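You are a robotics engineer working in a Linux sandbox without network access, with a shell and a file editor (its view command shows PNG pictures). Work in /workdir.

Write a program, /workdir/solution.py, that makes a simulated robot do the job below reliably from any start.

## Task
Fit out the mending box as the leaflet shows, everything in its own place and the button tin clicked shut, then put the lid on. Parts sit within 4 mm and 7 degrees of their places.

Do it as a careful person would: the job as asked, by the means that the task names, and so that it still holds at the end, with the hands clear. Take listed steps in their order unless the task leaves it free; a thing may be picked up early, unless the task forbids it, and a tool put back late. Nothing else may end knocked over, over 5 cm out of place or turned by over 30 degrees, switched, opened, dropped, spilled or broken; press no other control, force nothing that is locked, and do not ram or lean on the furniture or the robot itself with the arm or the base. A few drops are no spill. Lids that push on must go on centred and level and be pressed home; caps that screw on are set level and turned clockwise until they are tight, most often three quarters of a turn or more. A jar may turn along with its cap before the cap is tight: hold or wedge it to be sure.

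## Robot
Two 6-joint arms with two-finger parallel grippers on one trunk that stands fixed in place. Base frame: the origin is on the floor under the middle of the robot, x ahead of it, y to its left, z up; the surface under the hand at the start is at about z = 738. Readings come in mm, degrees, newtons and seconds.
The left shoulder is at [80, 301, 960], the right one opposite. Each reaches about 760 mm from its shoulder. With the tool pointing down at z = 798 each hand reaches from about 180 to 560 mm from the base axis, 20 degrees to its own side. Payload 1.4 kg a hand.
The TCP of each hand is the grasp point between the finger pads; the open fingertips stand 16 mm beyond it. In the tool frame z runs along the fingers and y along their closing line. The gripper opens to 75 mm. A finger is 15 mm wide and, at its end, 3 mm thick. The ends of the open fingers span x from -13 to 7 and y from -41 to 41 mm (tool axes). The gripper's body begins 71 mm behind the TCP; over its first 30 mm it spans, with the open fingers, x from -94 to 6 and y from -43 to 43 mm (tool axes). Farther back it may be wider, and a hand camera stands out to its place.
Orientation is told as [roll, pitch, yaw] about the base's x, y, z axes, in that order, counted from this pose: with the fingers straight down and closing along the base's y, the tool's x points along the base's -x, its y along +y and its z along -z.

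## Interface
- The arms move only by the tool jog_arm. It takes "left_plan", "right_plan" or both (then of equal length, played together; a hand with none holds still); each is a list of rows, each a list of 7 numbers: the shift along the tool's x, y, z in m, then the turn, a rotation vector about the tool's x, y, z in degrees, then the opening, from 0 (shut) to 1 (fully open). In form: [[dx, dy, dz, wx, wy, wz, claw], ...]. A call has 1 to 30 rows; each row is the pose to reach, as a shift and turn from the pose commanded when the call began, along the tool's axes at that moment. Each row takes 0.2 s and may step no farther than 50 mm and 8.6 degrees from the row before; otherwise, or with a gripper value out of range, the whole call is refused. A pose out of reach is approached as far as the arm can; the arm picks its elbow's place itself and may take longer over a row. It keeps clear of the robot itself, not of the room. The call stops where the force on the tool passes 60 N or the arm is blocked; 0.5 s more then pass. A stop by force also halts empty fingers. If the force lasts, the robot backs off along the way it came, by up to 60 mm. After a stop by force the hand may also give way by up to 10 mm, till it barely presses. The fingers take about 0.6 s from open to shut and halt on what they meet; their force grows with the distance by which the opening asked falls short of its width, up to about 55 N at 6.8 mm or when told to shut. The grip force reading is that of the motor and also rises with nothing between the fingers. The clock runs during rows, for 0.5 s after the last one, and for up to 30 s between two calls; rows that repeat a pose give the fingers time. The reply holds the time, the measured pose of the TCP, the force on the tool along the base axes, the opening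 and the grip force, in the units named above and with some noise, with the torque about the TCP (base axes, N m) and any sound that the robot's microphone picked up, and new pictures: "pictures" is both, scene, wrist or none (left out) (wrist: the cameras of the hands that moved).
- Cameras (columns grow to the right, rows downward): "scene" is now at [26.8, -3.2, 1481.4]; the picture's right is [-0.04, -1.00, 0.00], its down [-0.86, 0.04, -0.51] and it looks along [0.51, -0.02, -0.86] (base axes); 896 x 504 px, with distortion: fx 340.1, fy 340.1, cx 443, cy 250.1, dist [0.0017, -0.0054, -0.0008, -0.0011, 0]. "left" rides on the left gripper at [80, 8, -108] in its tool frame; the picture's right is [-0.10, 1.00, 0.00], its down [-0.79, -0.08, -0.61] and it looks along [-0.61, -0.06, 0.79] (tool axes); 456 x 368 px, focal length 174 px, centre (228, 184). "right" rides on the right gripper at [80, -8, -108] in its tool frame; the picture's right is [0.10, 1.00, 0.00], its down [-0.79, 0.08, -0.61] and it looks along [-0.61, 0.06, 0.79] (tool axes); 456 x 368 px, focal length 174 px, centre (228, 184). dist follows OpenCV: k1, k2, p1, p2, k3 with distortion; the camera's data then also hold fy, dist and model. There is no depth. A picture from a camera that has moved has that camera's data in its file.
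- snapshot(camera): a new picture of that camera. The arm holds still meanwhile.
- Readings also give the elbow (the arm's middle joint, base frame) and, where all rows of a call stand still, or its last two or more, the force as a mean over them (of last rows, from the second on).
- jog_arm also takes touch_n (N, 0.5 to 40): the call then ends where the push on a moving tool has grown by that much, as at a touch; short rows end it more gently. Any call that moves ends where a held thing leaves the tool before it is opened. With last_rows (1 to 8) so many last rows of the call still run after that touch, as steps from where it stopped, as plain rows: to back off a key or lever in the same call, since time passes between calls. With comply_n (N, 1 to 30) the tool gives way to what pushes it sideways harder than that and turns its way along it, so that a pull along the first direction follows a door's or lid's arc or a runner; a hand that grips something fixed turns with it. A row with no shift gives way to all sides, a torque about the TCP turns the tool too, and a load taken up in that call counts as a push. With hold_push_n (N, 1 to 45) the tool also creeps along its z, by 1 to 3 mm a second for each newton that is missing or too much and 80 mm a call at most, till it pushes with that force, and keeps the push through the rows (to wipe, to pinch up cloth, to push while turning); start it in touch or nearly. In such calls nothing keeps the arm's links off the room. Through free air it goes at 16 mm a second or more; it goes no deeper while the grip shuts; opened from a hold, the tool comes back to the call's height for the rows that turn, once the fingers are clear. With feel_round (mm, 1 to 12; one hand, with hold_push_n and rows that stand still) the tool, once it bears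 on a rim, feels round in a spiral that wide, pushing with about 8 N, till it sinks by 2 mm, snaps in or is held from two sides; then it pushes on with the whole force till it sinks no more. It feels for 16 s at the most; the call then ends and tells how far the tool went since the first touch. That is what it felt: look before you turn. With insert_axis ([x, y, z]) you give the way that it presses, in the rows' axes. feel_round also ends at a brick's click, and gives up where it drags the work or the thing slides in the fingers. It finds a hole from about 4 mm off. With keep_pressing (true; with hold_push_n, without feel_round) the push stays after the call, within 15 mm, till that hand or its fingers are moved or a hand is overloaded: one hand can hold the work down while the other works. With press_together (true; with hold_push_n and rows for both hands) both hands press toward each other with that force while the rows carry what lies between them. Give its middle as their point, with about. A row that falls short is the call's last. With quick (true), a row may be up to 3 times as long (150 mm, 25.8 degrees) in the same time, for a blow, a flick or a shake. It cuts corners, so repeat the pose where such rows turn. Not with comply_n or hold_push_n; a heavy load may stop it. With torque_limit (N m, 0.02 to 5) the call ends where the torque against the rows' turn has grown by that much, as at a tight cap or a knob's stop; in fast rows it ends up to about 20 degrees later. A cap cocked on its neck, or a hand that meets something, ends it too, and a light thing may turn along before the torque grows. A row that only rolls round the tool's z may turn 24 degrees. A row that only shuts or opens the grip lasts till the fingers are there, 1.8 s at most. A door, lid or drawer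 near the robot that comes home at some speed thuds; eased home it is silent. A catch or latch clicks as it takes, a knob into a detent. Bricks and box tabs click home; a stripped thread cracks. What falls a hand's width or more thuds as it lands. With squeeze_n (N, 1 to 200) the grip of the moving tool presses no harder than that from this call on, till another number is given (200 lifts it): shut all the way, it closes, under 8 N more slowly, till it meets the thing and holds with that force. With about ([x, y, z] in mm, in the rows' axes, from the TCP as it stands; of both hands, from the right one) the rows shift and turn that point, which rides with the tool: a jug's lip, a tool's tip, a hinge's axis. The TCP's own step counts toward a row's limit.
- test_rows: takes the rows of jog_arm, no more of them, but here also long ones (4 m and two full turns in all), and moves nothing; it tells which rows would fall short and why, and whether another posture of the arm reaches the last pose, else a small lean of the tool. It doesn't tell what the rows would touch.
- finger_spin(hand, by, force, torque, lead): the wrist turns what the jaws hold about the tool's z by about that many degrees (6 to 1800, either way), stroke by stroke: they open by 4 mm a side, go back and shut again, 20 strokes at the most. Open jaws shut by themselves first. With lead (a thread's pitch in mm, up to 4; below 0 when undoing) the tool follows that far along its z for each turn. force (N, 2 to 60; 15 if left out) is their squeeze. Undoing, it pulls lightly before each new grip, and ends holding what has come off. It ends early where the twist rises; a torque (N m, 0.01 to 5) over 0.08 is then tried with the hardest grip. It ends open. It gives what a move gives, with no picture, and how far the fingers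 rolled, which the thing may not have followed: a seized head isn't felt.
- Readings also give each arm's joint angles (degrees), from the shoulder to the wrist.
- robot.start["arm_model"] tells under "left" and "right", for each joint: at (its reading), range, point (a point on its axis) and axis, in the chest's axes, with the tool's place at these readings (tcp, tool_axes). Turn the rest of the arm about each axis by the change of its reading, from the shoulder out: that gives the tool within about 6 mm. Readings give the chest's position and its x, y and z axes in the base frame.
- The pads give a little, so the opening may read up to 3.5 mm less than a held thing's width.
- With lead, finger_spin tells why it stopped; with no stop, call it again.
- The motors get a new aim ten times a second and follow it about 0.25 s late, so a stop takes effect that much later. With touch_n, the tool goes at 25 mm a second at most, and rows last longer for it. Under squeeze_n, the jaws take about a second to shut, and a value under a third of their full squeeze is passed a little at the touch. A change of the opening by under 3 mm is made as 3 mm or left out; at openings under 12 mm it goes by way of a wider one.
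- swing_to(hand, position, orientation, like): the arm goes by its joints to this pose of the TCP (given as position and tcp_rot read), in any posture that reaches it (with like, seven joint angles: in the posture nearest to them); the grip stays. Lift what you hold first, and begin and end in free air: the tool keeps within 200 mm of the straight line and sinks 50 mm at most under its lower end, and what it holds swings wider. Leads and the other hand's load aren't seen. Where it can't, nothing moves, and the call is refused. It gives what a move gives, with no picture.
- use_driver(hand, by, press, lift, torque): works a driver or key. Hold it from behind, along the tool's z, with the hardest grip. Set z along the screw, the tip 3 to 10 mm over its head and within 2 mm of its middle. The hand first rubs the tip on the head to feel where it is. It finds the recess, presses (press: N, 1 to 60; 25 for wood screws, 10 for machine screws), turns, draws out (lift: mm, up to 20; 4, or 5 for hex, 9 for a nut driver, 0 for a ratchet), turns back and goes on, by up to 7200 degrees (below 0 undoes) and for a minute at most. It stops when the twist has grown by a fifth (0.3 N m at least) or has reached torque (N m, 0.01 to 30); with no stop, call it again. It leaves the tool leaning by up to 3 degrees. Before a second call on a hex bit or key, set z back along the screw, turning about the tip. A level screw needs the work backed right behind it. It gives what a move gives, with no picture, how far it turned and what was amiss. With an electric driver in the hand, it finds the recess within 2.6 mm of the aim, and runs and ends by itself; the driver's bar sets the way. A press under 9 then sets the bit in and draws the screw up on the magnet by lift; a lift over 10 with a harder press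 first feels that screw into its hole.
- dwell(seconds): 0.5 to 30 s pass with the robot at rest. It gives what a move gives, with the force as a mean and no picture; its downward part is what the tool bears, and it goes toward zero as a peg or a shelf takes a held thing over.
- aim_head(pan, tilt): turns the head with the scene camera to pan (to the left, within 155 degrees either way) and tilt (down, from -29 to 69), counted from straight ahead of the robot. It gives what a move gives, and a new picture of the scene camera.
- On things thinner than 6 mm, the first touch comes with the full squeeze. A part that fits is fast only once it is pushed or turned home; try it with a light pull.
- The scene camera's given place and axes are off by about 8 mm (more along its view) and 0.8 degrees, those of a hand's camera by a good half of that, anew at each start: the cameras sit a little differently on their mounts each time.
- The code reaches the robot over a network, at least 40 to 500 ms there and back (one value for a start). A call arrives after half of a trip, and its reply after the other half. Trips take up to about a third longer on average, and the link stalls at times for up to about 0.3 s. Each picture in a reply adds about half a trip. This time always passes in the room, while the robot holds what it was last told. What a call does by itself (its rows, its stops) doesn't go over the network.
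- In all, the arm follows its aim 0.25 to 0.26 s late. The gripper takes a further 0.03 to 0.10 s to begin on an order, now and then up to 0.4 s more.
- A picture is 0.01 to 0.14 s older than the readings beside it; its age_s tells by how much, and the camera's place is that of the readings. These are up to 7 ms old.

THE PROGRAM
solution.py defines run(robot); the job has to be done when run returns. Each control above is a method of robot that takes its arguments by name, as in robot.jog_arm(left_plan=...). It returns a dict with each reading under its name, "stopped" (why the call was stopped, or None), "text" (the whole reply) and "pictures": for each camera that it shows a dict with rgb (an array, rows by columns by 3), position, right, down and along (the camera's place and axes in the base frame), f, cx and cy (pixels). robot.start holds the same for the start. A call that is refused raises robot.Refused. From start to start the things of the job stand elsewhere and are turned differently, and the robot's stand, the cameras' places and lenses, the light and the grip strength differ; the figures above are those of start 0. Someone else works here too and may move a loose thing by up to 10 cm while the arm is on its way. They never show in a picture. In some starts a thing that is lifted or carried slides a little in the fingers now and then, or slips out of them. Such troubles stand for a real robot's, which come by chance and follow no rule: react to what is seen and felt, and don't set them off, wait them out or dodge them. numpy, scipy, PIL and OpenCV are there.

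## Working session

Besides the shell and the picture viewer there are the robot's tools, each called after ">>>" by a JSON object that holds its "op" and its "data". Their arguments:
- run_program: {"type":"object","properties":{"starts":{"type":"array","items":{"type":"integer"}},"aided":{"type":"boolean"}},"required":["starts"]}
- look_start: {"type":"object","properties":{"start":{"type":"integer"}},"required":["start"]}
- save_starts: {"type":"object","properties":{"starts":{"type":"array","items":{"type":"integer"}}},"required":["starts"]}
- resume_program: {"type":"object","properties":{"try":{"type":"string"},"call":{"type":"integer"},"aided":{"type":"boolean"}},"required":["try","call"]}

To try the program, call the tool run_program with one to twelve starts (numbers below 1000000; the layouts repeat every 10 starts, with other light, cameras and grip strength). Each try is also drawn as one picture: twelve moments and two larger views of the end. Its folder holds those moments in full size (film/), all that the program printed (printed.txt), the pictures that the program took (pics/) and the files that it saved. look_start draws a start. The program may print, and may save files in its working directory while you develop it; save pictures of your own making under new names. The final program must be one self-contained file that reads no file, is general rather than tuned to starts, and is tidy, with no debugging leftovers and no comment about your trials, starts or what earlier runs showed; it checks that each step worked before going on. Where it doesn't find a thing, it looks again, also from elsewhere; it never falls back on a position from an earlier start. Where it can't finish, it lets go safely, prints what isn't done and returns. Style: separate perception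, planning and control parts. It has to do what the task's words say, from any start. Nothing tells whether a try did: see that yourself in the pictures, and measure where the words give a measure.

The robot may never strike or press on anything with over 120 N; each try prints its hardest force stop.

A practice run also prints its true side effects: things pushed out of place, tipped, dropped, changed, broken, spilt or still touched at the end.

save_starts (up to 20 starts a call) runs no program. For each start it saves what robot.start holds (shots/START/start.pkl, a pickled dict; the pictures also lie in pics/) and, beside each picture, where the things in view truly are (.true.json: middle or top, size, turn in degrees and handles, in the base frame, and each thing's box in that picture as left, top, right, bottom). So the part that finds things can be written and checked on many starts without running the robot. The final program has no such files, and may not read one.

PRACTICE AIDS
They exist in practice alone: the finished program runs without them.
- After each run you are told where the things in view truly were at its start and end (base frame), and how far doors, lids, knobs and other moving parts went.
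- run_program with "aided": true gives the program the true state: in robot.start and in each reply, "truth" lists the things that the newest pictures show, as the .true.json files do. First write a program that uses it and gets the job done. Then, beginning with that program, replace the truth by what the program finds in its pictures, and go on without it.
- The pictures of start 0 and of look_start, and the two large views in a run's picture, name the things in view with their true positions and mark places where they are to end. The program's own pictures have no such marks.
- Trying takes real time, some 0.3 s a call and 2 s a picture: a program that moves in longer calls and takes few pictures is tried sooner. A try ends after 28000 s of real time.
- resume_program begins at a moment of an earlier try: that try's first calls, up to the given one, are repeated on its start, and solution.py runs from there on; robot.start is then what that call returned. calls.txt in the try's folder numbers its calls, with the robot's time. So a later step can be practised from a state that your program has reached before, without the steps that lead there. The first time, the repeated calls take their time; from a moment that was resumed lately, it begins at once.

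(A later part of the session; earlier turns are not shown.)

```bash
cd /workdir && cat src/a_geometry.py src/d_calibration.py
```

```text
"""Fits out the mending box as its leaflet shows and puts the lid on.

The file has five parts: geometry, models of the things, perception, planning and control.
Lengths are in mm and angles in degrees; poses are 4 x 4 matrices in the base frame.
"""
import contextlib
import copy
import functools
import itertools

import cv2
import numpy as np
from scipy import ndimage
from scipy.spatial import ConvexHull
from scipy.spatial.transform import Rotation

# ======================================================================================
# Geometry
# ======================================================================================

UP = np.array([0.0, 0.0, 1.0])
SIDES = ("left", "right")


def unit(v):
    v = np.asarray(v, float)
    return v / np.maximum(np.linalg.norm(v, axis=-1, keepdims=True), 1e-12)


def length(v):
    return float(np.linalg.norm(v))


def pose(shift=(0, 0, 0), turn=(0, 0, 0)):
    """The pose with this origin, turned by this rotation vector."""
    T = np.eye(4)
    T[:3, :3] = cv2.Rodrigues(np.radians(np.asarray(turn, float)))[0]
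    T[:3, 3] = shift
    return T


def spin(angle):
    return pose(turn=(0, 0, angle))


def inverse(T):
    out = np.eye(4)
    out[:3, :3] = T[:3, :3].T
    out[:3, 3] = -T[:3, 3] @ T[:3, :3]
    return out


def carry(T, points):
    return np.asarray(points, float) @ T[:3, :3].T + T[:3, 3]


def carry_all(poses, points):
    """The points as carried by each of an array of poses."""
    return points @ poses[:, :3, :3].transpose(0, 2, 1) + poses[:, None, :3, 3]


def moved(T, shift=(0, 0, 0), turn=(0, 0, 0), about=None):
    """T turned about a point (its own origin by default) and shifted, along the outer axes."""
    about = T[:3, 3] if about is None else np.asarray(about, float)
    M = pose(turn=turn)
    M[:3, 3] = about - M[:3, :3] @ about + shift
    return M @ T


def raised(T, height):
    return moved(T, UP * height)


def difference(A, B):
    """The shift and turn, along the outer axes, that take pose B to pose A."""
    turn = Rotation.from_matrix(A[:3, :3] @ B[:3, :3].T).as_rotvec(degrees=True)
    return np.r_[A[:3, 3] - B[:3, 3], turn]


def between(A, B, share):
    step = difference(B, A) * share
    return moved(A, step[:3], step[3:])


def heading(v):
    return float(np.degrees(np.arctan2(v[1], v[0])))


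def angle_between(a, b):
    return float(np.degrees(np.arccos(np.clip(unit(a) @ unit(b), -1, 1))))


def ring(count):
    angles = np.arange(count) * 2 * np.pi / count
    return np.c_[np.cos(angles), np.sin(angles), np.zeros(count)]


class Hull:
    """A convex solid given by its corners."""

    def __init__(self, corners, paint):
        self.corners, self.paint = np.asarray(corners, float), paint
        self.middle = (self.corners.min(0) + self.corners.max(0)) / 2
        self.reach = np.linalg.norm(self.corners - self.middle, axis=1).max()
        hull = ConvexHull(self.corners)
        planes = hull.equations[np.unique(hull.equations.round(4), axis=0, return_index=True)[1]]
        self.normals, self.offsets = planes[:, :3], planes[:, 3]
        creases = {tuple(sorted(np.delete(face, k))) for i, face in enumerate(hull.simplices) for k in range(3)
                   if hull.equations[i, :3] @ hull.equations[hull.neighbors[i, k], :3] < 0.999}
        points, tangents = [], []
        for a, b in self.corners[sorted(creases)]:
            count = int(np.clip(length(b - a) / 4.7, 1, 24))
            points.append(a + np.outer((np.arange(count) + 0.5) / count, b - a))
            tangents.append(np.tile(unit(b - a), (count, 1)))
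        self.points, self.tangents = np.vstack(points), np.vstack(tangents)

    def edges(self, eye):
        return self.points, self.tangents

    def hit(self, eye, rays):
        """Distance along each ray to the surface (inf for a miss) and the normal there."""
        slope = self.normals @ rays.T
        t = -(self.normals @ eye + self.offsets)[:, None] / np.where(slope == 0, 1e-12, slope)
        entries = np.where(slope < 0, t, -np.inf)
        entry = entries.max(0)
        inside = (entry > 0) & (entry < np.where(slope >= 0, t, np.inf).min(0))
        return np.where(inside, entry, np.inf), self.normals[entries.argmax(0)]

    def distance(self, points):
        return (points @ self.normals.T + self.offsets).max(-1)


def block(xs, ys, zs, paint):
    return Hull(list(itertools.product(xs, ys, zs)), paint)


class Round:
    """An upright cylinder or cone, with a bore if wanted."""

    def __init__(self, zs, radii, paint, bore=0.0, at=(0, 0)):
        self.zs, self.radii = np.asarray(zs, float), np.broadcast_to(radii, 2).astype(float)
        self.paint, self.bore, self.foot = paint, bore, np.array([*at, 0.0])
        self.flare = np.diff(self.radii)[0] / np.diff(self.zs)[0]
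        self.middle = self.foot + UP * self.zs.mean()
        self.reach = np.hypot(self.radii.max(), np.diff(self.zs)[0] / 2)
        circles = list(zip(self.zs, self.radii)) + [(z, bore) for z in self.zs if bore]
        spokes = [ring(int(np.clip(r * 1.57, 8, 28))) for _, r in circles]
        self.points = np.vstack([self.foot + UP * z + r * s for (z, r), s in zip(circles, spokes)])
        self.corners, self.tangents = self.points, np.cross(UP, np.vstack(spokes))

    def radius(self, z):
        return self.radii[0] + self.flare * (z - self.zs[0])

    def edges(self, eye):
        """Its circles and the two lines of its outline as seen from the eye."""
        eye = eye - self.foot
        grazing = self.radius(eye[2]) / max(np.hypot(*eye[:2]), 1e-6)
        if abs(grazing) >= 1:
            return self.points, self.tangents
        count = int(np.clip(np.diff(self.zs)[0] / 3.7, 1, 10))
        z = self.zs[0] + np.diff(self.zs)[0] * (np.arange(count) + 0.5) / count
        points, tangents = [self.points], [self.tangents]
        for angle in np.arctan2(eye[1], eye[0]) + np.array([-1, 1]) * np.arccos(grazing):
            spoke = np.array([np.cos(angle), np.sin(angle), 0])
            points.append(self.foot + np.outer(z, UP) + np.outer(self.radius(z), spoke))
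            tangents.append(np.tile(unit(UP + self.flare * spoke), (count, 1)))
        return np.vstack(points), np.vstack(tangents)

    def hit(self, eye, rays):
        eye = eye - self.foot
        dx, dy, dz = rays.T
        a, b, c = dx * dx + dy * dy, eye[0] * dx + eye[1] * dy, eye[0] ** 2 + eye[1] ** 2
        r0, grow = self.radius(eye[2]), self.flare * dz
        with np.errstate(invalid="ignore", divide="ignore"):
            qa, qb = a - grow * grow, b - r0 * grow
            walls = [(-qb - np.sqrt(qb * qb - qa * (c - r0 * r0))) / qa]
            if self.bore:
                walls.append((-b + np.sqrt(b * b - a * (c - self.bore ** 2))) / a)
            end = int(eye[2] > self.zs.mean())
            t = (self.zs[end] - eye[2]) / dz
            square = (a * t + 2 * b) * t + c
            hits = [np.where((t > 0) & (square <= self.radii[end] ** 2) & (square >= self.bore ** 2), t, np.inf)]
            for t in walls:
                z = eye[2] + t * dz
                hits.append(np.where((t > 0) & (z >= self.zs[0]) & (z <= self.zs[1]), t, np.inf))
        face, t = np.argmin(hits, 0), np.min(hits, 0)
        out = unit((eye + np.minimum(t, 1e5)[:, None] * rays) * [1, 1, 0])
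        normal = np.where(face[:, None] == 2, -out, (out - self.flare * UP) / np.hypot(1, self.flare))
        normal[face == 0] = UP * (2 * end - 1)
        return t, normal

    def distance(self, points):
        points = points - self.foot
        r, z = np.hypot(points[..., 0], points[..., 1]), points[..., 2]
        side = (r - self.radius(np.clip(z, *self.zs))) / np.hypot(1, self.flare)
        if self.bore:
            side = np.maximum(side, self.bore - r)
        return np.maximum(side, np.maximum(self.zs[0] - z, z - self.zs[1]))


class Dome:
    """What lies above a height of an upright ellipsoid of revolution whose middle is at z."""

    def __init__(self, low, z, radius, height, paint):
        self.middle, self.radii, self.reach = UP * z, np.array([radius, radius, height]), max(radius, height)
        self.cut, self.paint = (low - z) / height, paint
        latitudes = np.linspace(np.arcsin(self.cut), 1.4, 5)
        self.corners = self.middle + self.radii * np.vstack([ring(12) * np.cos(a) + UP * np.sin(a) for a in latitudes])

    def edges(self, eye):
        """Its outline as seen from the eye."""
        eye = (eye - self.middle) / self.radii
        across, square = unit(np.cross(eye, (1e-3, 0, 1))), max(eye @ eye, 1)
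        spokes = ring(32)[:, :2] @ [across, np.cross(unit(eye), across)]
        points = eye / square + spokes * np.sqrt(1 - 1 / square)
        above = points[:, 2] > self.cut
        return self.middle + self.radii * points[above], unit(self.radii * np.cross(eye, spokes[above]))

    def hit(self, eye, rays):
        eye, rays = (eye - self.middle) / self.radii, rays / self.radii
        a, b = (rays * rays).sum(1), rays @ eye
        square = b * b - a * (eye @ eye - 1)
        t = (-b - np.sqrt(square.clip(0))) / a
        points = eye + t[:, None] * rays
        return np.where((square > 0) & (t > 0) & (points[:, 2] > self.cut), t, np.inf), unit(points / self.radii)

    def distance(self, points):
        scaled = (points - self.middle) / self.radii
        outside = (np.linalg.norm(scaled, axis=-1) - 1) / np.linalg.norm(unit(scaled) / self.radii, axis=-1).clip(1 / self.reach)
        return np.maximum(outside, (self.cut - scaled[..., 2]) * self.radii[2])


class Body:
    """Solids that move as one: they are given at nominal size, and scale sizes them."""

    def __init__(self, name, solids, T=None, scale=1.0, paint=None):
        self.name, self.solids, self.T, self.scale, self.paint = name, solids, T, scale, paint or solids[0].paint
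        self.corners = np.vstack([s.corners for s in solids])
        self.middle = (self.corners.min(0) + self.corners.max(0)) / 2
        self.reach = np.linalg.norm(self.corners - self.middle, axis=1).max() + 0.5
        self.bounds = np.array([(s.corners.min(0), s.corners.max(0)) for s in solids])

    def at(self, T):
        other = copy.copy(self)
        other.T = T
        return other

    @property
    def centre(self):
        return self.outward(self.middle)

    @property
    def foot(self):
        return self.outward(self.corners)[:, 2].min()

    @property
    def top(self):
        return self.outward(self.corners)[:, 2].max()

    def samples(self):
        """Some points spread through the body."""
        return self.outward(self.middle + 0.7 * (self.corners[::max(len(self.corners) // 25, 1)] - self.middle))

    def outward(self, points):
        return carry(self.T, np.asarray(points, float) * self.scale)

    def inward(self, points):
        return (points - self.T[:3, 3]) @ self.T[:3, :3] / self.scale

    def edges(self, eye):
        eye = self.inward(eye)
        points, tangents = zip(*(s.edges(eye) for s in self.solids if s.paint not in MOTLEY))
        return np.vstack(points), np.vstack(tangents)

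    def distance(self, points, limit):
        """Distance from each point to the body, or the limit if that is less."""
        out, corners = np.full(len(points), float(limit)), self.outward(self.corners)
        near = within(points, corners.min(0) - limit, corners.max(0) + limit)
        if len(near):
            local = np.asfortranarray(self.inward(points[near]))
            for solid, (low, high) in zip(self.solids, self.bounds):
                some = within(local, low - limit, high + limit)
                if len(some):
                    out[near[some]] = np.minimum(out[near[some]], solid.distance(local[some]) * self.scale)
        return out


def within(points, low, high):
    """Indices of the points between two corners."""
    some = np.flatnonzero((points[:, 0] > low[0]) & (points[:, 0] < high[0]) & (points[:, 2] < high[2]))
    y = points[some, 1]
    return some[(y > low[1]) & (y < high[1]) & (points[some, 2] > low[2])]


def rays_toward(thing, eye, rays):
    """Indices of the rays that pass through the thing's bounding sphere."""
    to = thing.middle - eye
    square = to @ to - thing.reach ** 2
    return np.flatnonzero(rays @ to > np.sqrt(square)) if square > 0 else np.arange(len(rays))


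def shade(paint, normals, rays):
    """The colour of a surface under light from above; metal is bright where it mirrors what is above."""
    if paint in METALS:
        light = np.clip(0.6 + rays[:, 2] - 2 * (rays * normals).sum(1) * normals[:, 2], 0.33, 1)
    else:
        light = 0.52 + 0.48 * np.maximum(normals[:, 2], -0.4)
    return np.maximum(light[:, None] * np.add(PAINT[paint], 18) - 18, 6)


def trace(bodies, eye, rays):
    """What each ray from the eye meets: its distance, its expected colour and the body's index."""
    depth, owner = np.full(len(rays), np.inf), np.full(len(rays), -1)
    colour = np.tile(np.float32(PAINT["table"]), (len(rays), 1))
    for index, body in enumerate(bodies):
        local_eye, local_rays = body.inward(eye), rays @ body.T[:3, :3]
        towards = rays_toward(body, local_eye, local_rays)
        local_rays = local_rays[towards]
        for solid in body.solids if len(towards) else ():
            some = rays_toward(solid, local_eye, local_rays)
            if len(some):
                t, normal = solid.hit(local_eye, local_rays[some])
                first = t * body.scale < depth[towards[some]]
                which = towards[some[first]]
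                depth[which], owner[which] = t[first] * body.scale, index
                colour[which] = shade(solid.paint, normal[first] @ body.T[:3, :3].T, rays[which])
    return depth, colour, owner


def unhidden(points, eye, bodies, slack):
    """Which of the points lie no more than the slack behind the bodies, as seen from the eye."""
    return trace(bodies, eye, unit(points - eye))[0] > np.linalg.norm(points - eye, axis=1) - slack


def clearance(points, bodies, limit):
    """Distance from each of an array of points to the nearest of the bodies, or the limit if that is less."""
    flat = np.asfortranarray(points.reshape(-1, 3))
    low, high, nearest = flat.min(0) - limit, flat.max(0) + limit, np.full(len(flat), float(limit))
    for body in bodies:
        if length(np.clip(body.centre, low, high) - body.centre) < body.reach * body.scale:
            nearest = np.minimum(nearest, body.distance(flat, limit))
    return nearest.reshape(points.shape[:-1])


def tool_read(reply, side):
    T = pose(reply[side + "_position"])
    T[:3, :3] = Rotation.from_euler("xyz", reply[side + "_tcp_rot"], degrees=True).as_matrix() * [-1, 1, -1]
    return T


class Calibration:
    """A Kalman filter for the errors of arms and cameras, with the box as its measuring mark."""

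    ARM_SPREADS = {
        "base": (2.5, 2.5, 3.0, 0.3, 0.3, 0.01),
        "joints": (0.6, 0.4, 0.4, 2.2, 1.8, 2.2),
        "sag": (0.3, 0.15, 0.08),
        "play": (0.08, 0.05, 0.04, 0.06, 0.04, 0.08),
        "stretch": (5.0, 7.0, 7.0),
        "tool": (0.8, 0.5, 1.3, 0.3, 0.3, 0.3),
    }
    USUAL_SAG = np.array([0.4, 0.1, 0.22])
    LAG = np.array([0.10, 0.06, 0.02, 0.03, 0.03, 0.05])
    TRUE_POSTURE = np.array([0.0, 35.0, 70.0, 75.0, 0.0, 0.0])

    def __init__(self, start):
        spreads = {"box": (200, 200, 15, 30), "scale": (0.05,), "scene": (5, 5, 9, 0.6, 0.6, 0.6)}
        spreads.update({(side, key): spread for side in SIDES for key, spread in self.ARM_SPREADS.items()})
        ends = np.cumsum([len(spread) for spread in spreads.values()])
        self.slots = {key: np.arange(end - len(spreads[key]), end) for key, end in zip(spreads, ends)}
        self.state, self.covariance = np.zeros(ends[-1]), np.diag(np.concatenate(list(spreads.values())) ** 2)
        self.state[self.slots["scale"]] = 1.0
        self.joints = {side: joints_for(side, tool_read(start, side)) for side in SIDES}
        self.sense = {side: np.zeros(6) for side in SIDES}
        self.mounts = {side: inverse(tool_read(start, side)) @ View(start["pictures"][side]).told for side in SIDES}

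    def __getitem__(self, key):
        return self.state[self.slots[key]]

    @property
    def box_pose(self):
        return pose(self["box"][:3], UP * self["box"][3])

    @property
    def scale(self):
        return self["scale"][0]

    def joint_errors(self, side, joints):
        """By how much the joints truly stand beyond their readings."""
        levers = np.subtract(*(np.sin(np.radians(np.cumsum(q[1:4]))) for q in (joints, self.TRUE_POSTURE)))
        loads = np.cumsum((levers * [0.55, 0.35, 0.1])[::-1])[::-1] / [1.0, 0.45, 0.1]
        sag = np.r_[0, (self.USUAL_SAG + self[side, "sag"]) * loads, 0, 0]
        return self[side, "joints"] + self[side, "play"] + sag - self.LAG * self.sense[side]

    def base_error(self, side):
        """The arm's misplacement as a whole; straight ahead the joints' errors hardly shift the TCP."""
        read, true = (joint_frames(side, self.TRUE_POSTURE + error)[-1][:3, 3] for error in (0, self[side, "joints"]))
        return moved(np.eye(4), self[side, "base"][:3] + read - true, self[side, "base"][3:], read)

    def stretch(self, side, joints=None):
        """How nearly straight an arm is, from 0 to 1; the more it is, the farther it strays from its reading."""
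        return np.interp((self.joints[side] if joints is None else joints)[2], (23, 48), (1, 0))

    def true_tool(self, side, read):
        joints = joints_for(side, read)
        bent = joint_frames(side, joints + self.joint_errors(side, joints))[-1] @ inverse(joint_frames(side, joints)[-1])
        stray = carry(spin(joints[0]), self[side, "stretch"]) * self.stretch(side, joints)
        return moved(self.base_error(side) @ bent @ read @ pose(*self[side, "tool"].reshape(2, 3)), stray)

    def reading_for(self, side, tool):
        """The reading at which the tool truly has this pose."""
        read = tool
        for _ in range(4):
            read = moved(read, *difference(tool, self.true_tool(side, read)).reshape(2, 3))
        return read

    def room(self, side, tools):
        """How far tool poses lie within the arm's range: in degrees of a joint, or in mm of its stretch or from itself."""
        tools = inverse(self.base_error(side)) @ tools
        from_itself = camera_room(side, tools) - 6
        tools[..., :3, 3] -= self[side, "stretch"][0] * unit((tools[..., :3, 3] - SHOULDERS[side]) * (1, 1, 0))
        joints = joints_for(side, tools) - self[side, "joints"]
        rooms = np.minimum(joints - JOINT_LIMITS[0], JOINT_LIMITS[1] - joints)
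        rooms[..., 2] = np.minimum(rooms[..., 2], 515.6 - 516.2 * np.cos(np.radians(joints[..., 2] - 13.8) / 2))
        return np.minimum(rooms.min(-1), from_itself)

    def camera_pose(self, view):
        if view.camera == "scene":
            return view.told @ pose(*self["scene"].reshape(2, 3))
        return self.true_tool(view.camera, tool_read(view.reply, view.camera)) @ self.mounts[view.camera]

    def travelled(self, side, read):
        """Follows the arm: each joint lags against its last turn, and its other play is forgotten as it turns."""
        turns = joints_for(side, read) - self.joints[side]
        self.joints[side] = self.joints[side] + turns
        self.sense[side] = np.clip(self.sense[side] + turns / 0.12, -1, 1)
        slots = self.slots[side, "play"]
        kept = np.exp(-np.abs(turns).max() / 25) * (0.8 + 0.2 * np.exp(-np.abs(turns) / 0.3))
        self.state[slots] *= kept
        self.covariance[slots] *= kept[:, None]
        self.covariance[:, slots] *= kept
        self.covariance[slots, slots] += (1 - kept ** 2) * np.square(self.ARM_SPREADS["play"])
        slots = self.slots[side, "stretch"]
        self.covariance[slots, slots] = self.covariance[slots, slots].clip(3 ** 2)

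    def hand_is_off(self, side, shift):
        """Takes in that the hand of a stretched arm stands off by a shift from where it was thought to be."""
        self.state[self.slots[side, "stretch"]] += carry(spin(-self.joints[side][0]), shift) / max(self.stretch(side), 0.6)

    def arm_may_be_off(self, side):
        slots = self.slots[side, "play"]
        self.covariance[slots, slots] += 8 * np.square(self.ARM_SPREADS["play"])

    def box_may_have_moved(self, distance):
        slots = self.slots["box"]
        self.covariance[slots, slots] += np.square([distance, distance, 0, distance / 2.5])

    def fix_frame(self):
        """From now on the box's present pose and size count as true, so that things found stay where they are."""
        slots = np.r_[self.slots["box"], self.slots["scale"]]
        tied = self.covariance[slots]
        self.covariance = self.covariance - tied.T @ np.linalg.solve(tied[:, slots] * (1 + 1e-6), tied)

    def mount_camera(self, side, views):
        """Finds how a camera sits on its hand from the open fingers, which stay sharp in the mean of its views."""
        view, given = copy.copy(views[0]), self.mounts[side]
        view.rgb = np.mean([v.rgb for v in views], 0)
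        sight = view, Body("fingers", finger_solids(FULL_OPENING), np.eye(4)), [Body("palm", palm_solids(FULL_OPENING), np.eye(4))]

        def arrange(x):
            view.T = moved(given, x[:3] * 3, x[3:] * 0.3)

        search(arrange, grid(*[(3, 0.33)] * 3, *[(0, 1)] * 3), sight)
        given = view.T
        fit(arrange, 6, lambda: [sight], (6, 4, 2))
        self.mounts[side] = view.T

    def learn(self, view, box, noise, limit=np.inf):
        """Takes in a view that was fitted to the box, unless it is more surprising than the limit.

        noise is the covariance of the camera's fitted pose. Returns the surprise, which is about 6 as a rule.
        """
        seen = inverse(box.T) @ view.T

        def misfit(state):
            self.state = state
            scaled = seen.copy()
            scaled[:3, 3] *= self.scale / box.scale
            return difference(self.box_pose @ scaled, self.camera_pose(view))

        before = state = self.state.copy()
        for _ in range(2):
            base = misfit(state)
            J = np.array([misfit(state + 1e-4 * e) - base for e in np.eye(len(state))]).T / 1e-4
            news = J @ (state - before) - base
            weight = np.linalg.inv(J @ self.covariance @ J.T + noise)
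            gain = self.covariance @ J.T @ weight
            state = before + gain @ news
        self.state, surprise = before, news @ weight @ news
        if surprise < limit:
            self.state, self.covariance = state, self.covariance - gain @ J @ self.covariance
            self.covariance = (self.covariance + self.covariance.T) / 2
        return surprise
```

```bash
cd /workdir && sed -n 1,330p src/g_control.py
```

```text
# ======================================================================================
# Control
# ======================================================================================

HOVER = 7.0
SWAYS = np.vstack([np.tile(1.8 * ring(7), (3, 1)), 0 * UP])
TAPS = np.vstack([np.zeros((2, 3)), 1.6 * ring(3), -2.6 * ring(3)])


class Mishap(Exception):
    """A step has not gone as planned."""


class Load:
    """A part in a hand; grip is the tool's pose in the part's frame and width the opening that it takes."""

    def __init__(self, side, part, grip, width):
        self.side, self.part, self.grip, self.width = side, part, grip, width


class Arms:
    """Moves the hands to true poses and takes their pictures."""

    def __init__(self, robot, world, planner):
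        self.robot, self.world, self.planner, self.reply = robot, world, planner, robot.start
        self.commanded = {side: tool_read(robot.start, side) for side in SIDES}
        self.opening = dict.fromkeys(SIDES, FULL_OPENING)
        self.load, self.clicked = None, False

    def tool(self, side):
        return self.world.calibration.true_tool(side, tool_read(self.reply, side))

    def tools(self):
        return {side: self.tool(side) for side in SIDES}

    def width(self, side):
        return self.reply[side + "_grip_width"]

    def jog(self, plans, **options):
        """Plays rows through the readings given for each hand; returns whether the call ended early."""
        for side, readings in plans.items():
            steps = [difference(inverse(self.commanded[side]) @ T, np.eye(4)) for T in readings]
            options[side + "_plan"] = [np.r_[step[:3] / 1000, step[3:], self.opening[side] / FULL_OPENING].tolist() for step in steps]
        self.reply = self.robot.jog_arm(**options)
        self.clicked |= any(sound in self.reply["text"] for sound in ("click", "snap"))
        ended = bool(self.reply["stopped"]) or "out of reach" in self.reply["text"] or "hold_push_n" in options
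        if "left the tool" in self.reply["text"]:
            self.reply = self.robot.dwell(seconds=1.5)
        for side, readings in plans.items():
            read = tool_read(self.reply, side)
            for T in (readings[:1] if ended else readings) + [read]:
                self.world.calibration.travelled(side, T)
            self.commanded[side] = read if ended else readings[-1]
        self.mind_load()
        return ended

    def mind_load(self):
        load = self.load
        if load:
            load.part.T = self.tool(load.side) @ inverse(load.grip)
            if self.width(load.side) < 0.4 * load.width:
                load.part.forget()
                self.load = None
                raise Mishap("it slipped out of the fingers")

    def follow(self, side, tools, step=30.0, **options):
        """Moves through true poses in rows of at most so many mm; returns whether it was stopped."""
        ahead = [reachable(side, self.world.calibration.reading_for(side, tool)) for tool in tools]
        while ahead:
            readings = []
            for last, T in zip([self.commanded[side]] + ahead, ahead):
                rows = int(np.ceil((np.linalg.norm(difference(T, last).reshape(2, 3), axis=1) / (step, 6.5)).max()))
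                readings += [between(last, T, (k + 1) / rows) for k in range(rows)]
            if readings and self.jog({side: readings[:24]}, **options):
                return True
            ahead = readings[24:]
        return False

    def slide(self, side, tool, step=12.0, **options):
        return self.follow(side, [tool], step, **options)

    def shortfall(self, side, tool):
        """By how many mm and degrees a true pose lies beyond what the arm can do."""
        reading = self.world.calibration.reading_for(side, tool)
        return length(difference(reachable(side, reading), reading))

    def lag(self, side):
        """How far a hand stands above where it is told to be."""
        return self.reply[side + "_position"][2] - self.commanded[side][2, 3]

    def lower(self, side, tool, force=2.5):
        """Moves down to a pose in short steps, until the hand bears on something; returns how far above the pose it has ended."""
        free, short = self.lag(side), self.tool(side)[2, 3] - tool[2, 3]
        height = short - free
        for _ in range(int(abs(short) / 4) + 6):
            height -= min(short, 5)
            self.slide(side, raised(tool, height))
            pressed, short = self.lag(side) - free, self.tool(side)[2, 3] - tool[2, 3]
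            if pressed > (1 if self.reply[side + "_contact_force"][2] > force else force + 7):
                self.slide(side, raised(tool, height + pressed - 1))
                break
            if short < 1 or self.reply["stopped"]:
                break
        return short

    def shimmy(self, side, tool, size=1.0):
        """Moves slowly to a near pose, swaying in small circles on the way."""
        start, goal = self.commanded[side], self.world.calibration.reading_for(side, tool)
        self.jog({side: [reachable(side, moved(between(start, goal, (k + 1) / len(SWAYS)), size * sway)) for k, sway in enumerate(SWAYS)]})

    def droop(self, side):
        """The shift and turn by which a load pulls a hand off its command; swaying first undoes the joints' friction."""
        self.jog({side: [reachable(side, moved(self.commanded[side], sway)) for sway in SWAYS]})
        return difference(tool_read(self.reply, side), self.commanded[side]).reshape(2, 3)

    def points(self, side):
        """Points on a hand and on what it holds, in the tool's frame."""
        points = hand_points(round(max(self.width(side), self.opening[side])))
        if self.load and self.load.side == side:
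            points = np.vstack([points, self.load.part.at(inverse(self.load.grip)).outward(self.load.part.corners)])
        return points

    def lift_load(self):
        """Raises the held part above all things, and round the platform's edge."""
        side, height = self.load.side, max(self.world.table + CEILING - self.load.part.foot, 10)
        self.follow(side, [off_platform(raised(self.tool(side), rise), self.points(side)) for rise in np.arange(9, height + 9, 9)])

    def travel(self, side, goal):
        """Goes over the things to a pose, after taking the other arm out of the way if need be."""
        points = self.points(side)
        poses, room = self.planner.path(side, self.tools(), goal, points)
        for azimuth in (0, 60):
            if room <= 18 and not (self.load and self.load.side != side):
                self.draw_in(other(side), azimuth)
                poses, room = self.planner.path(side, self.tools(), goal, points)
        if room < 0:
            raise Mishap("there is no clear way for the hand")
        if self.follow(side, poses[1:]):
            raise Mishap("the arm met something on its way")

    def draw_in(self, side, azimuth):
        """Takes a hand high and near its shoulder, and at least so many degrees round to its own side."""
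        joints, outward = joints_for(side, self.tool(side)), OUTWARD[side]
        for goal in drawn_in(side, joints[0], joints[5]), drawn_in(side, outward * max(outward * joints[0], azimuth), joints[5] / 2):
            self.follow(side, self.planner.path(side, self.tools(), goal, self.points(side))[0][1:], 45.0)

    def set_fingers(self, side, opening, squeeze=200):
        self.opening[side] = min(opening, FULL_OPENING)
        self.jog({side: [self.commanded[side]]}, squeeze_n=squeeze)

    def look(self, *sides):
        """Views of the hands' cameras, taken at one moment; the pause also shows where the hands come to rest."""
        self.jog({side: [self.commanded[side]] for side in sides}, pictures="wrist")
        for side in sides:
            self.commanded[side] = between(self.commanded[side], tool_read(self.reply, side), 0.4)
        return [self.world.view(self.reply, side) for side in sides]

    def overview(self):
        """Views of the whole table from the head, with the arms out of the way."""
        for side in SIDES:
            self.draw_in(side, 88)
        return [self.world.view(self.robot.aim_head(pan=pan, tilt=56), "scene") for pan in (30, -15)]


class Job:
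    """Puts the parts in, step by step, and sees to it that each has got to its place."""

    TRIES = 7

    def __init__(self, robot):
        self.world = World(robot.start)
        self.planner = Planner(self.world)
        self.arms = Arms(robot, self.world, self.planner)
        self.misfits = 0

    # ---- looking

    def look(self, *sides):
        """Views of the hands' cameras, set right by the box where they show it."""
        world, views = self.world, self.arms.look(*sides)
        for view in views:
            if world.overlooks_box(view):
                self.misfits = 0 if world.take_bearing(view) else self.misfits + 1
        if self.misfits >= 3:
            self.misfits = 0
            world.find_box_again(self.arms.overview())
            raise Mishap("the box was not where it had been")
        return [world.place_camera(view) for view in views]

    def go_to_see(self, body, sides=SIDES, eyes=(), margin=18.0, busy=()):
        """Takes the better placed of some hands to where it sees a body; returns that hand, or None."""
        tools = self.arms.tools()
        _, tool, side = min(((*self.planner.viewpoint(side, tools, body, eyes, margin, busy), side) for side in sides), key=lambda o: o[0])
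        if tool is None:
            return None
        self.arms.opening[side] = FULL_OPENING
        self.arms.travel(side, tool)
        return side

    def view_of(self, body, views=(), sides=SIDES):
        """A list with one more view of a body, unless no hand can get to see it."""
        side = self.go_to_see(body, sides, [view.eye for view in views])
        return [*views, *(self.look(side) if side else ())]

    def get_bearings(self):
        """Finds the box, learns the errors of arms and cameras from views of it, and then finds all else."""
        world, overview = self.world, self.arms.overview()
        if not world.find_box(overview):
            raise Mishap("the box was not found")
        world.balance_colours(overview)
        world.survey(overview)
        for side in SIDES[::-1]:
            views = []
            while len(views) < 7 and self.go_to_see(world.box, [side], [view.eye for view in views], 45 if len(views) < 3 else 20):
                views += self.arms.look(side)
                if len(views) == 3:
                    world.calibration.mount_camera(side, views)
                for view in views if len(views) >= 3 else ():
                    view.registered or world.register(view, 7, 100)
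            if sum(view.registered for view in views) < 3:
                raise Mishap(f"the {side} hand's camera does not make out the box")
            world.balance_colours([world.place_camera(view) for view in views])
        world.calibration.fix_frame()
        world.survey(overview)
        self.search_overview(overview)

    def search_overview(self, overview):
        for view in overview:
            self.world.search_for(self.world.unsure(), [view])

    def examine(self, part):
        """Looks closely at a loose part and its neighbours; returns the views, or none if the part is not there."""
        world, views = self.world, []
        for count in range(4):
            views = self.view_of(part, views, [nearer_side(part)])
            found = views and world.review(part, world.steady(part, views))
            if part.T is None:
                return []
            plain = part.certainty > SURE and abs(part.T[2, 2]) > 0.99
            if found and (abs(world.notch_side(part, views)) > 0.6 if part.notch else count >= min(int(part.failures) + (not plain), 2)):
                break
        if not views:
            return []
        world.review_tray(views)
        place = part.centre
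        for neighbour in world.known(part):
            if neighbour.T is not None and not neighbour.seated and length(neighbour.centre - place) < part.reach + neighbour.reach + 45:
                world.review(neighbour, views)
        for count in range(len(views)):
            doubted = [neighbour for neighbour in world.unsure() if neighbour is not part and neighbour.reach < LARGE]
            world.search_for(doubted, views[:count + 1], round_about([place], part.reach + 90))
        if part.T is None:
            return []
        if part.notch and world.notch_side(part, views) < 0:
            part.T = part.T @ spin(180)
        return views

    def search(self, part, place):
        """Looks for the missing parts with a hand over a place, or with the head if there is no place."""
        world = self.world
        if place is None:
            return self.search_overview(self.arms.overview())
        for view in self.view_of(part.at(part.standing(np.eye(4), (*place[:2], world.ground(place, part))))):
            world.search_for(world.unsure(), [view])

    def find(self, part):
        """Views that show a part where it now is. The longer it has to be searched for, the less is asked of a match."""
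        places = [part.last_seen] * (part.last_seen is not None) + [None, *self.world.lookouts(), None]
        credit, part.examined = 0.0, []
        for count in range(len(places) + 1):
            if part.T is not None:
                guess, views = part.centre, self.examine(part)
                part.examined.append(part.centre if views else guess)
                doubts = sum(length(part.examined[-1] - letdown) < 20 for letdown in part.letdowns)
                if views and part.certainty * 0.75 ** doubts > credit:
                    credit, match = part.certainty * 0.75 ** doubts, (part.T, part.certainty, views)
            if credit > np.interp(count, (0, 1, 6, 14), (0.8, 1, 1, 0)) * SURE or count == len(places):
                break
            part.forget()
            self.search(part, places[count])
        part.examined = []
        if not credit:
            raise Mishap("it was not found")
        part.T, part.certainty, views = match
        self.planner.stretch_for(part)
        return views

    # ---- handling

    def hover(self, part, aside, views):
        """Plans a grip and takes a hand over it, again if the view from there shows that the plan does not hold."""
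        world, arms, planner = self.world, self.arms, self.planner
        for _ in range(3):
            cost, side, tool, width, stations = planner.pick(part, aside)
            if not np.isfinite(cost):
                raise Mishap("no hand can get it to its place")
            planned, risk = part.T, planner.risk(part, tool, width)
            arms.opening[side] = planner.opening_for(part, tool, width)
            arms.travel(side, raised(tool, max(45, part.top + 40 - tool[2, 3])))
            if not world.review(part, world.steady(part, views[-2:] + self.look(side))):
                raise Mishap("it is no longer where it was")
            tool = part.likest(part.T, planned) @ inverse(planned) @ tool
            shift, turn = part.gap(part.T, planned)
            if shift < 8 and turn < 20 and planner.risk(part, tool, width) < 1.5 * risk + 3 and arms.shortfall(side, tool) < 3:
                return side, tool, width, stations
            planner.stretch_for(part)
        raise Mishap("it keeps moving")

    def straddle(self, part, side, grip, width, views):
        """Lowers the open fingers round a part, anew if they come down beside it; returns the pose in which to close them."""
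        world, arms, tool = self.world, self.arms, part.T @ grip
        height = arms.tool(side)[2, 3] - tool[2, 3] - 14
        leeway = max(14 - min(length(point - grip[:3, 3]) for point, _, _ in part.pinches), 6)
        for _ in range(3):
            arms.slide(side, raised(tool, height))
            short = arms.lower(side, tool, 3)
            between_fingers = inverse(arms.tool(side)) @ part.T
            world.review(part, world.steady(part, views[-1:] + self.look(side)))
            if part.T is None:
                raise Mishap("it is no longer where it was")
            planned = arms.tool(side) @ between_fingers
            part.T, (shift, turn) = part.likest(part.T, planned), part.gap(part.T, planned)
            if short <= leeway and shift < 8 and turn < 20:
                return raised(part.T @ grip, (short + 1) * (short > 2))
            arms.slide(side, raised(arms.tool(side), height - short))
            tool = part.T @ grip
            if not 3 < shift < 30 or turn > 20 or self.planner.risk(part, tool, width) > 4 * REGRIP:
                break
```

```bash
cd /workdir && sed -n 331,600p src/g_control.py
```

```text
        raise Mishap("the fingers did not get round it")

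    def take(self, part, side, tool, width, views):
        """Picks a part up with a planned grip, which is aimed anew once the fingers are round it."""
        arms = self.arms
        tool = self.straddle(part, side, inverse(part.T) @ tool, width, views)
        arms.lower(side, tool, 3)
        arms.set_fingers(side, 0, part.squeeze)
        if not width - 4.5 < arms.width(side) < width + 3 or arms.width(side) < 0.4:
            arms.set_fingers(side, arms.width(side) + PLAY + width * (arms.width(side) < width))
            raise Mishap("the fingers did not close on it as they should")
        arms.load = Load(side, part, inverse(part.T) @ arms.tool(side), arms.width(side))
        part.seated, part.origins, part.letdowns, arms.clicked = False, part.origins + [part.T], [], False
        arms.lift_load()

    def sight_load(self, watcher):
        """Finds how the held part sits in the fingers; returns by how many mm that differs from what was thought."""
        load = self.arms.load
        views = self.look(*filter(None, (watcher, load.side)))
        self.arms.mind_load()
        body = self.world.in_hand(load.part, self.arms.tool(load.side), views) or load.part
        shift, turn = load.part.gap(body.T, load.part.T)
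        load.part.T, load.grip = body.T, inverse(body.T) @ self.arms.tool(load.side)
        return shift + np.radians(turn) * body.reach

    def watcher_for(self, station, *others):
        """Takes the free hand to where it sees the mouth of a holder differently from the carrying hand and others."""
        arms, load = self.arms, self.arms.load
        eyes = [carry(arms.tool(side), self.world.calibration.mounts[side][:3, 3]) for side in (load.side, *filter(None, others))]
        busy = [arms.tool(load.side), self.aim(station.T, station.mouth + HOVER), self.aim(station.T, station.mouth / 2)]
        return self.go_to_see(load.part.at(raised(station.T, station.mouth + HOVER)), [other(load.side)], eyes, busy=busy)

    def bring(self, stations):
        """Carries the held part over the best of some stations; returns that one and the hand that watches."""
        arms, load, watcher = self.arms, self.arms.load, None
        for _ in range(3):
            cost, station, tool = self.planner.put(load.part, load.side, load.grip, load.width, stations)
            if cost > 6 * REGRIP and len(stations) == 1:
                stations = stations + self.planner.stopovers(load.part, stations[0])
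                cost, station, tool = self.planner.put(load.part, load.side, load.grip, load.width, stations)
            if tool is None:
                raise Mishap("it cannot be put down as it is held")
            arms.travel(load.side, raised(tool, max(self.world.table + CEILING - load.part.at(station.T).foot, station.mouth + 15)))
            watcher = self.watcher_for(station) if station.mouth else None
            if self.sight_load(watcher) < 8:
                break
        return station, watcher

    def aim(self, target, height):
        """The pose of the tool that has the held part so high over a target."""
        load = self.arms.load
        tool = raised(load.part.likest(target, load.part.T), height) @ load.grip
        if self.arms.shortfall(load.side, tool) > 4:
            raise Mishap("it has shifted in the fingers by more than the arm can make up for")
        return tool

    def dip(self, target, mouth, end):
        """Starts a divider into its slots: one end goes in first and finds the wall, which lines up the other."""
        load, along = self.arms.load, end * target[:3, 0]
        tilt = np.cross(UP, along) * np.degrees(5 / load.part.reach)
        self.arms.slide(load.side, self.aim(moved(target, -2.5 * along, tilt), mouth + HOVER))
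        self.arms.shimmy(load.side, self.aim(moved(target, -2.5 * along, tilt), mouth - 1))
        self.arms.slide(load.side, self.aim(moved(target, 2 * along, tilt), mouth - 2))
        self.arms.shimmy(load.side, self.aim(moved(target, 2 * along, tilt / 2), mouth - 8))
        self.arms.slide(load.side, self.aim(target, mouth - 12))

    def sink(self, target, mouth, droop):
        """Lowers the held part to a target and works it past what it meets; returns whether it is in.

        A round part that is well within its holder is left to slide the rest of the way, unless that has failed before.
        """
        arms, side, part = self.arms, self.arms.load.side, self.arms.load.part
        slack, large = 7 if part.clicks else 2, part.reach > LARGE
        short = arms.lower(side, moved(self.aim(target, -4), *-droop * (1, 1, 0))) - 4
        for force in (2.5, 5, 10):
            if (short > slack or large) if force < 5 else slack < short < mouth - 5:
                arms.shimmy(side, self.aim(target, short - 3), 1 + large)
                short = arms.lower(side, self.aim(target, -4), force) - 4
            if length((part.centre - part.at(target).centre)[:2]) > 4.5 + part.reach / 20:
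                return False
            if part.turns == ROUND and part.failures < 2 and short < mouth / 3:
                return True
        return short < slack + 1.5

    def insert(self, station, watcher):
        """Lines the held part up over its holder and lowers it in; while it meets the rim, it tries a little to the side."""
        world, arms, side, part = self.world, self.arms, self.arms.load.side, self.arms.load.part
        seat = inverse(world.box.T) @ station.T if station.onward else part.seat
        droop = arms.droop(side) if part.reach > LARGE else np.zeros((2, 3))
        for attempt, offset in enumerate(TAPS):
            if attempt == 3:
                watcher = self.watcher_for(station, watcher) or watcher
            for _ in range(3):
                arms.slide(side, moved(self.aim(world.box.T @ seat, station.mouth + HOVER), *-droop))
                if self.sight_load(watcher) < 2:
                    break
            target = moved(world.box.T @ seat, offset * (1 + (part.reach > LARGE)))
            if part.paint == "ply":
                self.dip(target, station.mouth, (-1) ** attempt)
            if (part.paint != "ply" or self.sight_load(watcher) < 5) and self.sink(target, station.mouth, droop):
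                return
            world.calibration.box_may_have_moved(0.5)
            rim = part.at(world.box.T @ seat).foot + station.mouth
            arms.slide(side, raised(arms.tool(side), max(rim - part.foot, 0) + HOVER + part.reach / 6))
            self.sight_load(watcher)
        raise Mishap("it does not go into its holder")

    def let_go(self):
        """Opens the fingers a little and lifts them clear."""
        arms, load = self.arms, self.arms.load
        arms.load = None
        arms.set_fingers(load.side, load.width + 0.7 * PLAY)
        arms.slide(load.side, raised(arms.tool(load.side), 55), 8.0)

    def set_down(self, target):
        self.arms.slide(self.arms.load.side, self.aim(target, 12))
        self.arms.lower(self.arms.load.side, self.aim(target, -15))
        self.let_go()

    def press_home(self, part):
        """Presses on the middle of a lid, harder and harder until it clicks."""
        arms = self.arms
        side, tool = self.planner.press(part)
        if tool is None:
            raise Mishap("no hand can press on it")
        arms.opening[side] = 0
        arms.travel(side, raised(tool, 15))
        for force in (30, 45):
            if not arms.clicked:
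                arms.lower(side, raised(tool, -8))
                arms.jog({side: [arms.commanded[side]] * 15}, hold_push_n=force, insert_axis=(-tool[2, :3]).tolist())
                arms.jog({side: [arms.commanded[side]] * 10}, hold_push_n=1, insert_axis=(-tool[2, :3]).tolist())
                arms.slide(side, raised(tool, 5))
        arms.slide(side, raised(tool, 50))
        if part.clicks and not arms.clicked:
            raise Mishap("it did not click")

    def check(self, part, views=()):
        """Whether a part is seen in its place; it is looked at from more sides before it counts as out of it."""
        for _ in range(3):
            if views and self.world.check_seat(part, views[-2:]):
                return True
            views = self.view_of(part.at(self.world.seat(part)), views)
        return bool(views) and self.world.check_seat(part, views[-2:])

    def secure(self, part, *sides):
        """Presses a lid home, and makes sure that a part that has been put in sits in its place."""
        if part.lid:
            self.press_home(part)
        if not self.check(part, self.look(*sides) if sides else ()):
            raise Mishap("it does not sit in its place")

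    def move(self, part, views, aside):
        """Takes a part up once and puts it aside, or into its seat or, failing that, where it is better placed for it."""
        part.letdowns.append(part.centre)
        side, tool, width, stations = self.hover(part, aside, views)
        self.take(part, side, tool, width, views)
        station, watcher = self.bring(stations)
        if not station.mouth:
            self.set_down(station.T)
            return
        self.insert(station, watcher)
        self.let_go()
        self.world.calibration.box_may_have_moved(0.3)
        if not station.onward:
            self.secure(part, *filter(None, (watcher, side)))

    def advance(self, part):
        """Moves a part, or one that is in its way. A lid that lies askew on the box comes off first, so that the box can be seen."""
        world, last = self.world, part is self.world.parts[-1]
        if last and not world.glazed() and not self.inspect():
            raise Mishap("the box is not ready for it")
        views = self.find(part)
        if world.at_seat(part) and not part.lid:
            part.seated = True
        elif world.at_seat(part) and (self.arms.clicked or not part.clicks):
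            self.secure(part)
        elif culprit := world.intruder(part) or self.planner.hindrance(part):
            self.move(culprit, self.find(culprit), not twins(part, culprit))
        else:
            self.move(part, views, last and world.glazed())

    def recover(self):
        """Puts down what is held: on a free spot or, failing that, where it came from or on whatever is under it."""
        arms = self.arms
        for _ in range(2):
                if arms.load:
                    arms.lift_load()
                    self.set_down(self.bring(self.planner.dumps(arms.load.part))[0].T)
            if load := arms.load:
                arms.travel(load.side, reachable(load.side, raised(load.part.origins[-1] @ load.grip, CEILING)))
            if load := arms.load:
                arms.lower(load.side, raised(arms.tool(load.side), self.world.table - load.part.foot))
                self.let_go()

    # ---- the job as a whole

    def prepare(self):
        """Gets its bearings, from the beginning again if that fails; returns whether it has them."""
        for _ in range(3):
            try:
                self.get_bearings()
                return True
            except Exception as trouble:
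                reason = str(trouble)
                self.world.start_afresh(self.arms.robot.start)
        print(f"Not done: nothing is put into the mending box ({reason}).")
        return False

    def attempt(self, part):
        """Goes on with a part until it is in or something goes wrong; each move counts as a small failure."""
        try:
            while not part.seated and part.failures < self.TRIES:
                part.failures += 0.25
                self.advance(part)
        except Exception as trouble:
            part.failures, part.trouble = part.failures + 0.75, str(trouble)
            self.recover()

    def urgency(self, part):
        """Within a step, parts that are easy to get at come first, and of those the ones with the longest way."""
        if part.T is None:
            return int(part.failures), True, 0.0
        return int(part.failures), self.planner.difficulty(part) > 3 * REGRIP, -length(self.world.seat(part)[:3, 3] - part.centre)

    def next_part(self):
        """The part to go on with, if any; a lid waits until all before it is in."""
        complete = True
        for step in self.world.steps:
            pending = [part for part in step if not part.seated and part.failures < self.TRIES and (complete or not part.lid)]
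            if pending:
                return min(pending, key=self.urgency)
            complete &= all(part.seated for part in step)
        return None

    def inspect(self):
        """Whether all parts are still seen in their places, before the box is closed."""
        views = self.view_of(self.world.box, self.view_of(self.world.box))
        return all([self.check(part, views) for part in self.world.parts[:-1] if part.paint != "tin"])

    def fit_out(self):
        while part := self.next_part():
            self.attempt(part)

    def finish(self):
        """Takes the hands clear, and tells what is not done."""
        self.recover()
        for side in SIDES:
                self.arms.draw_in(side, 30)
        for part in self.world.parts:
            if not part.seated:
                print(f"Not done: the {part.name} is not in its place ({part.trouble}).")


def run(robot):
    job = Job(robot)
    if job.prepare():
        job.fit_out()
    job.finish()
```

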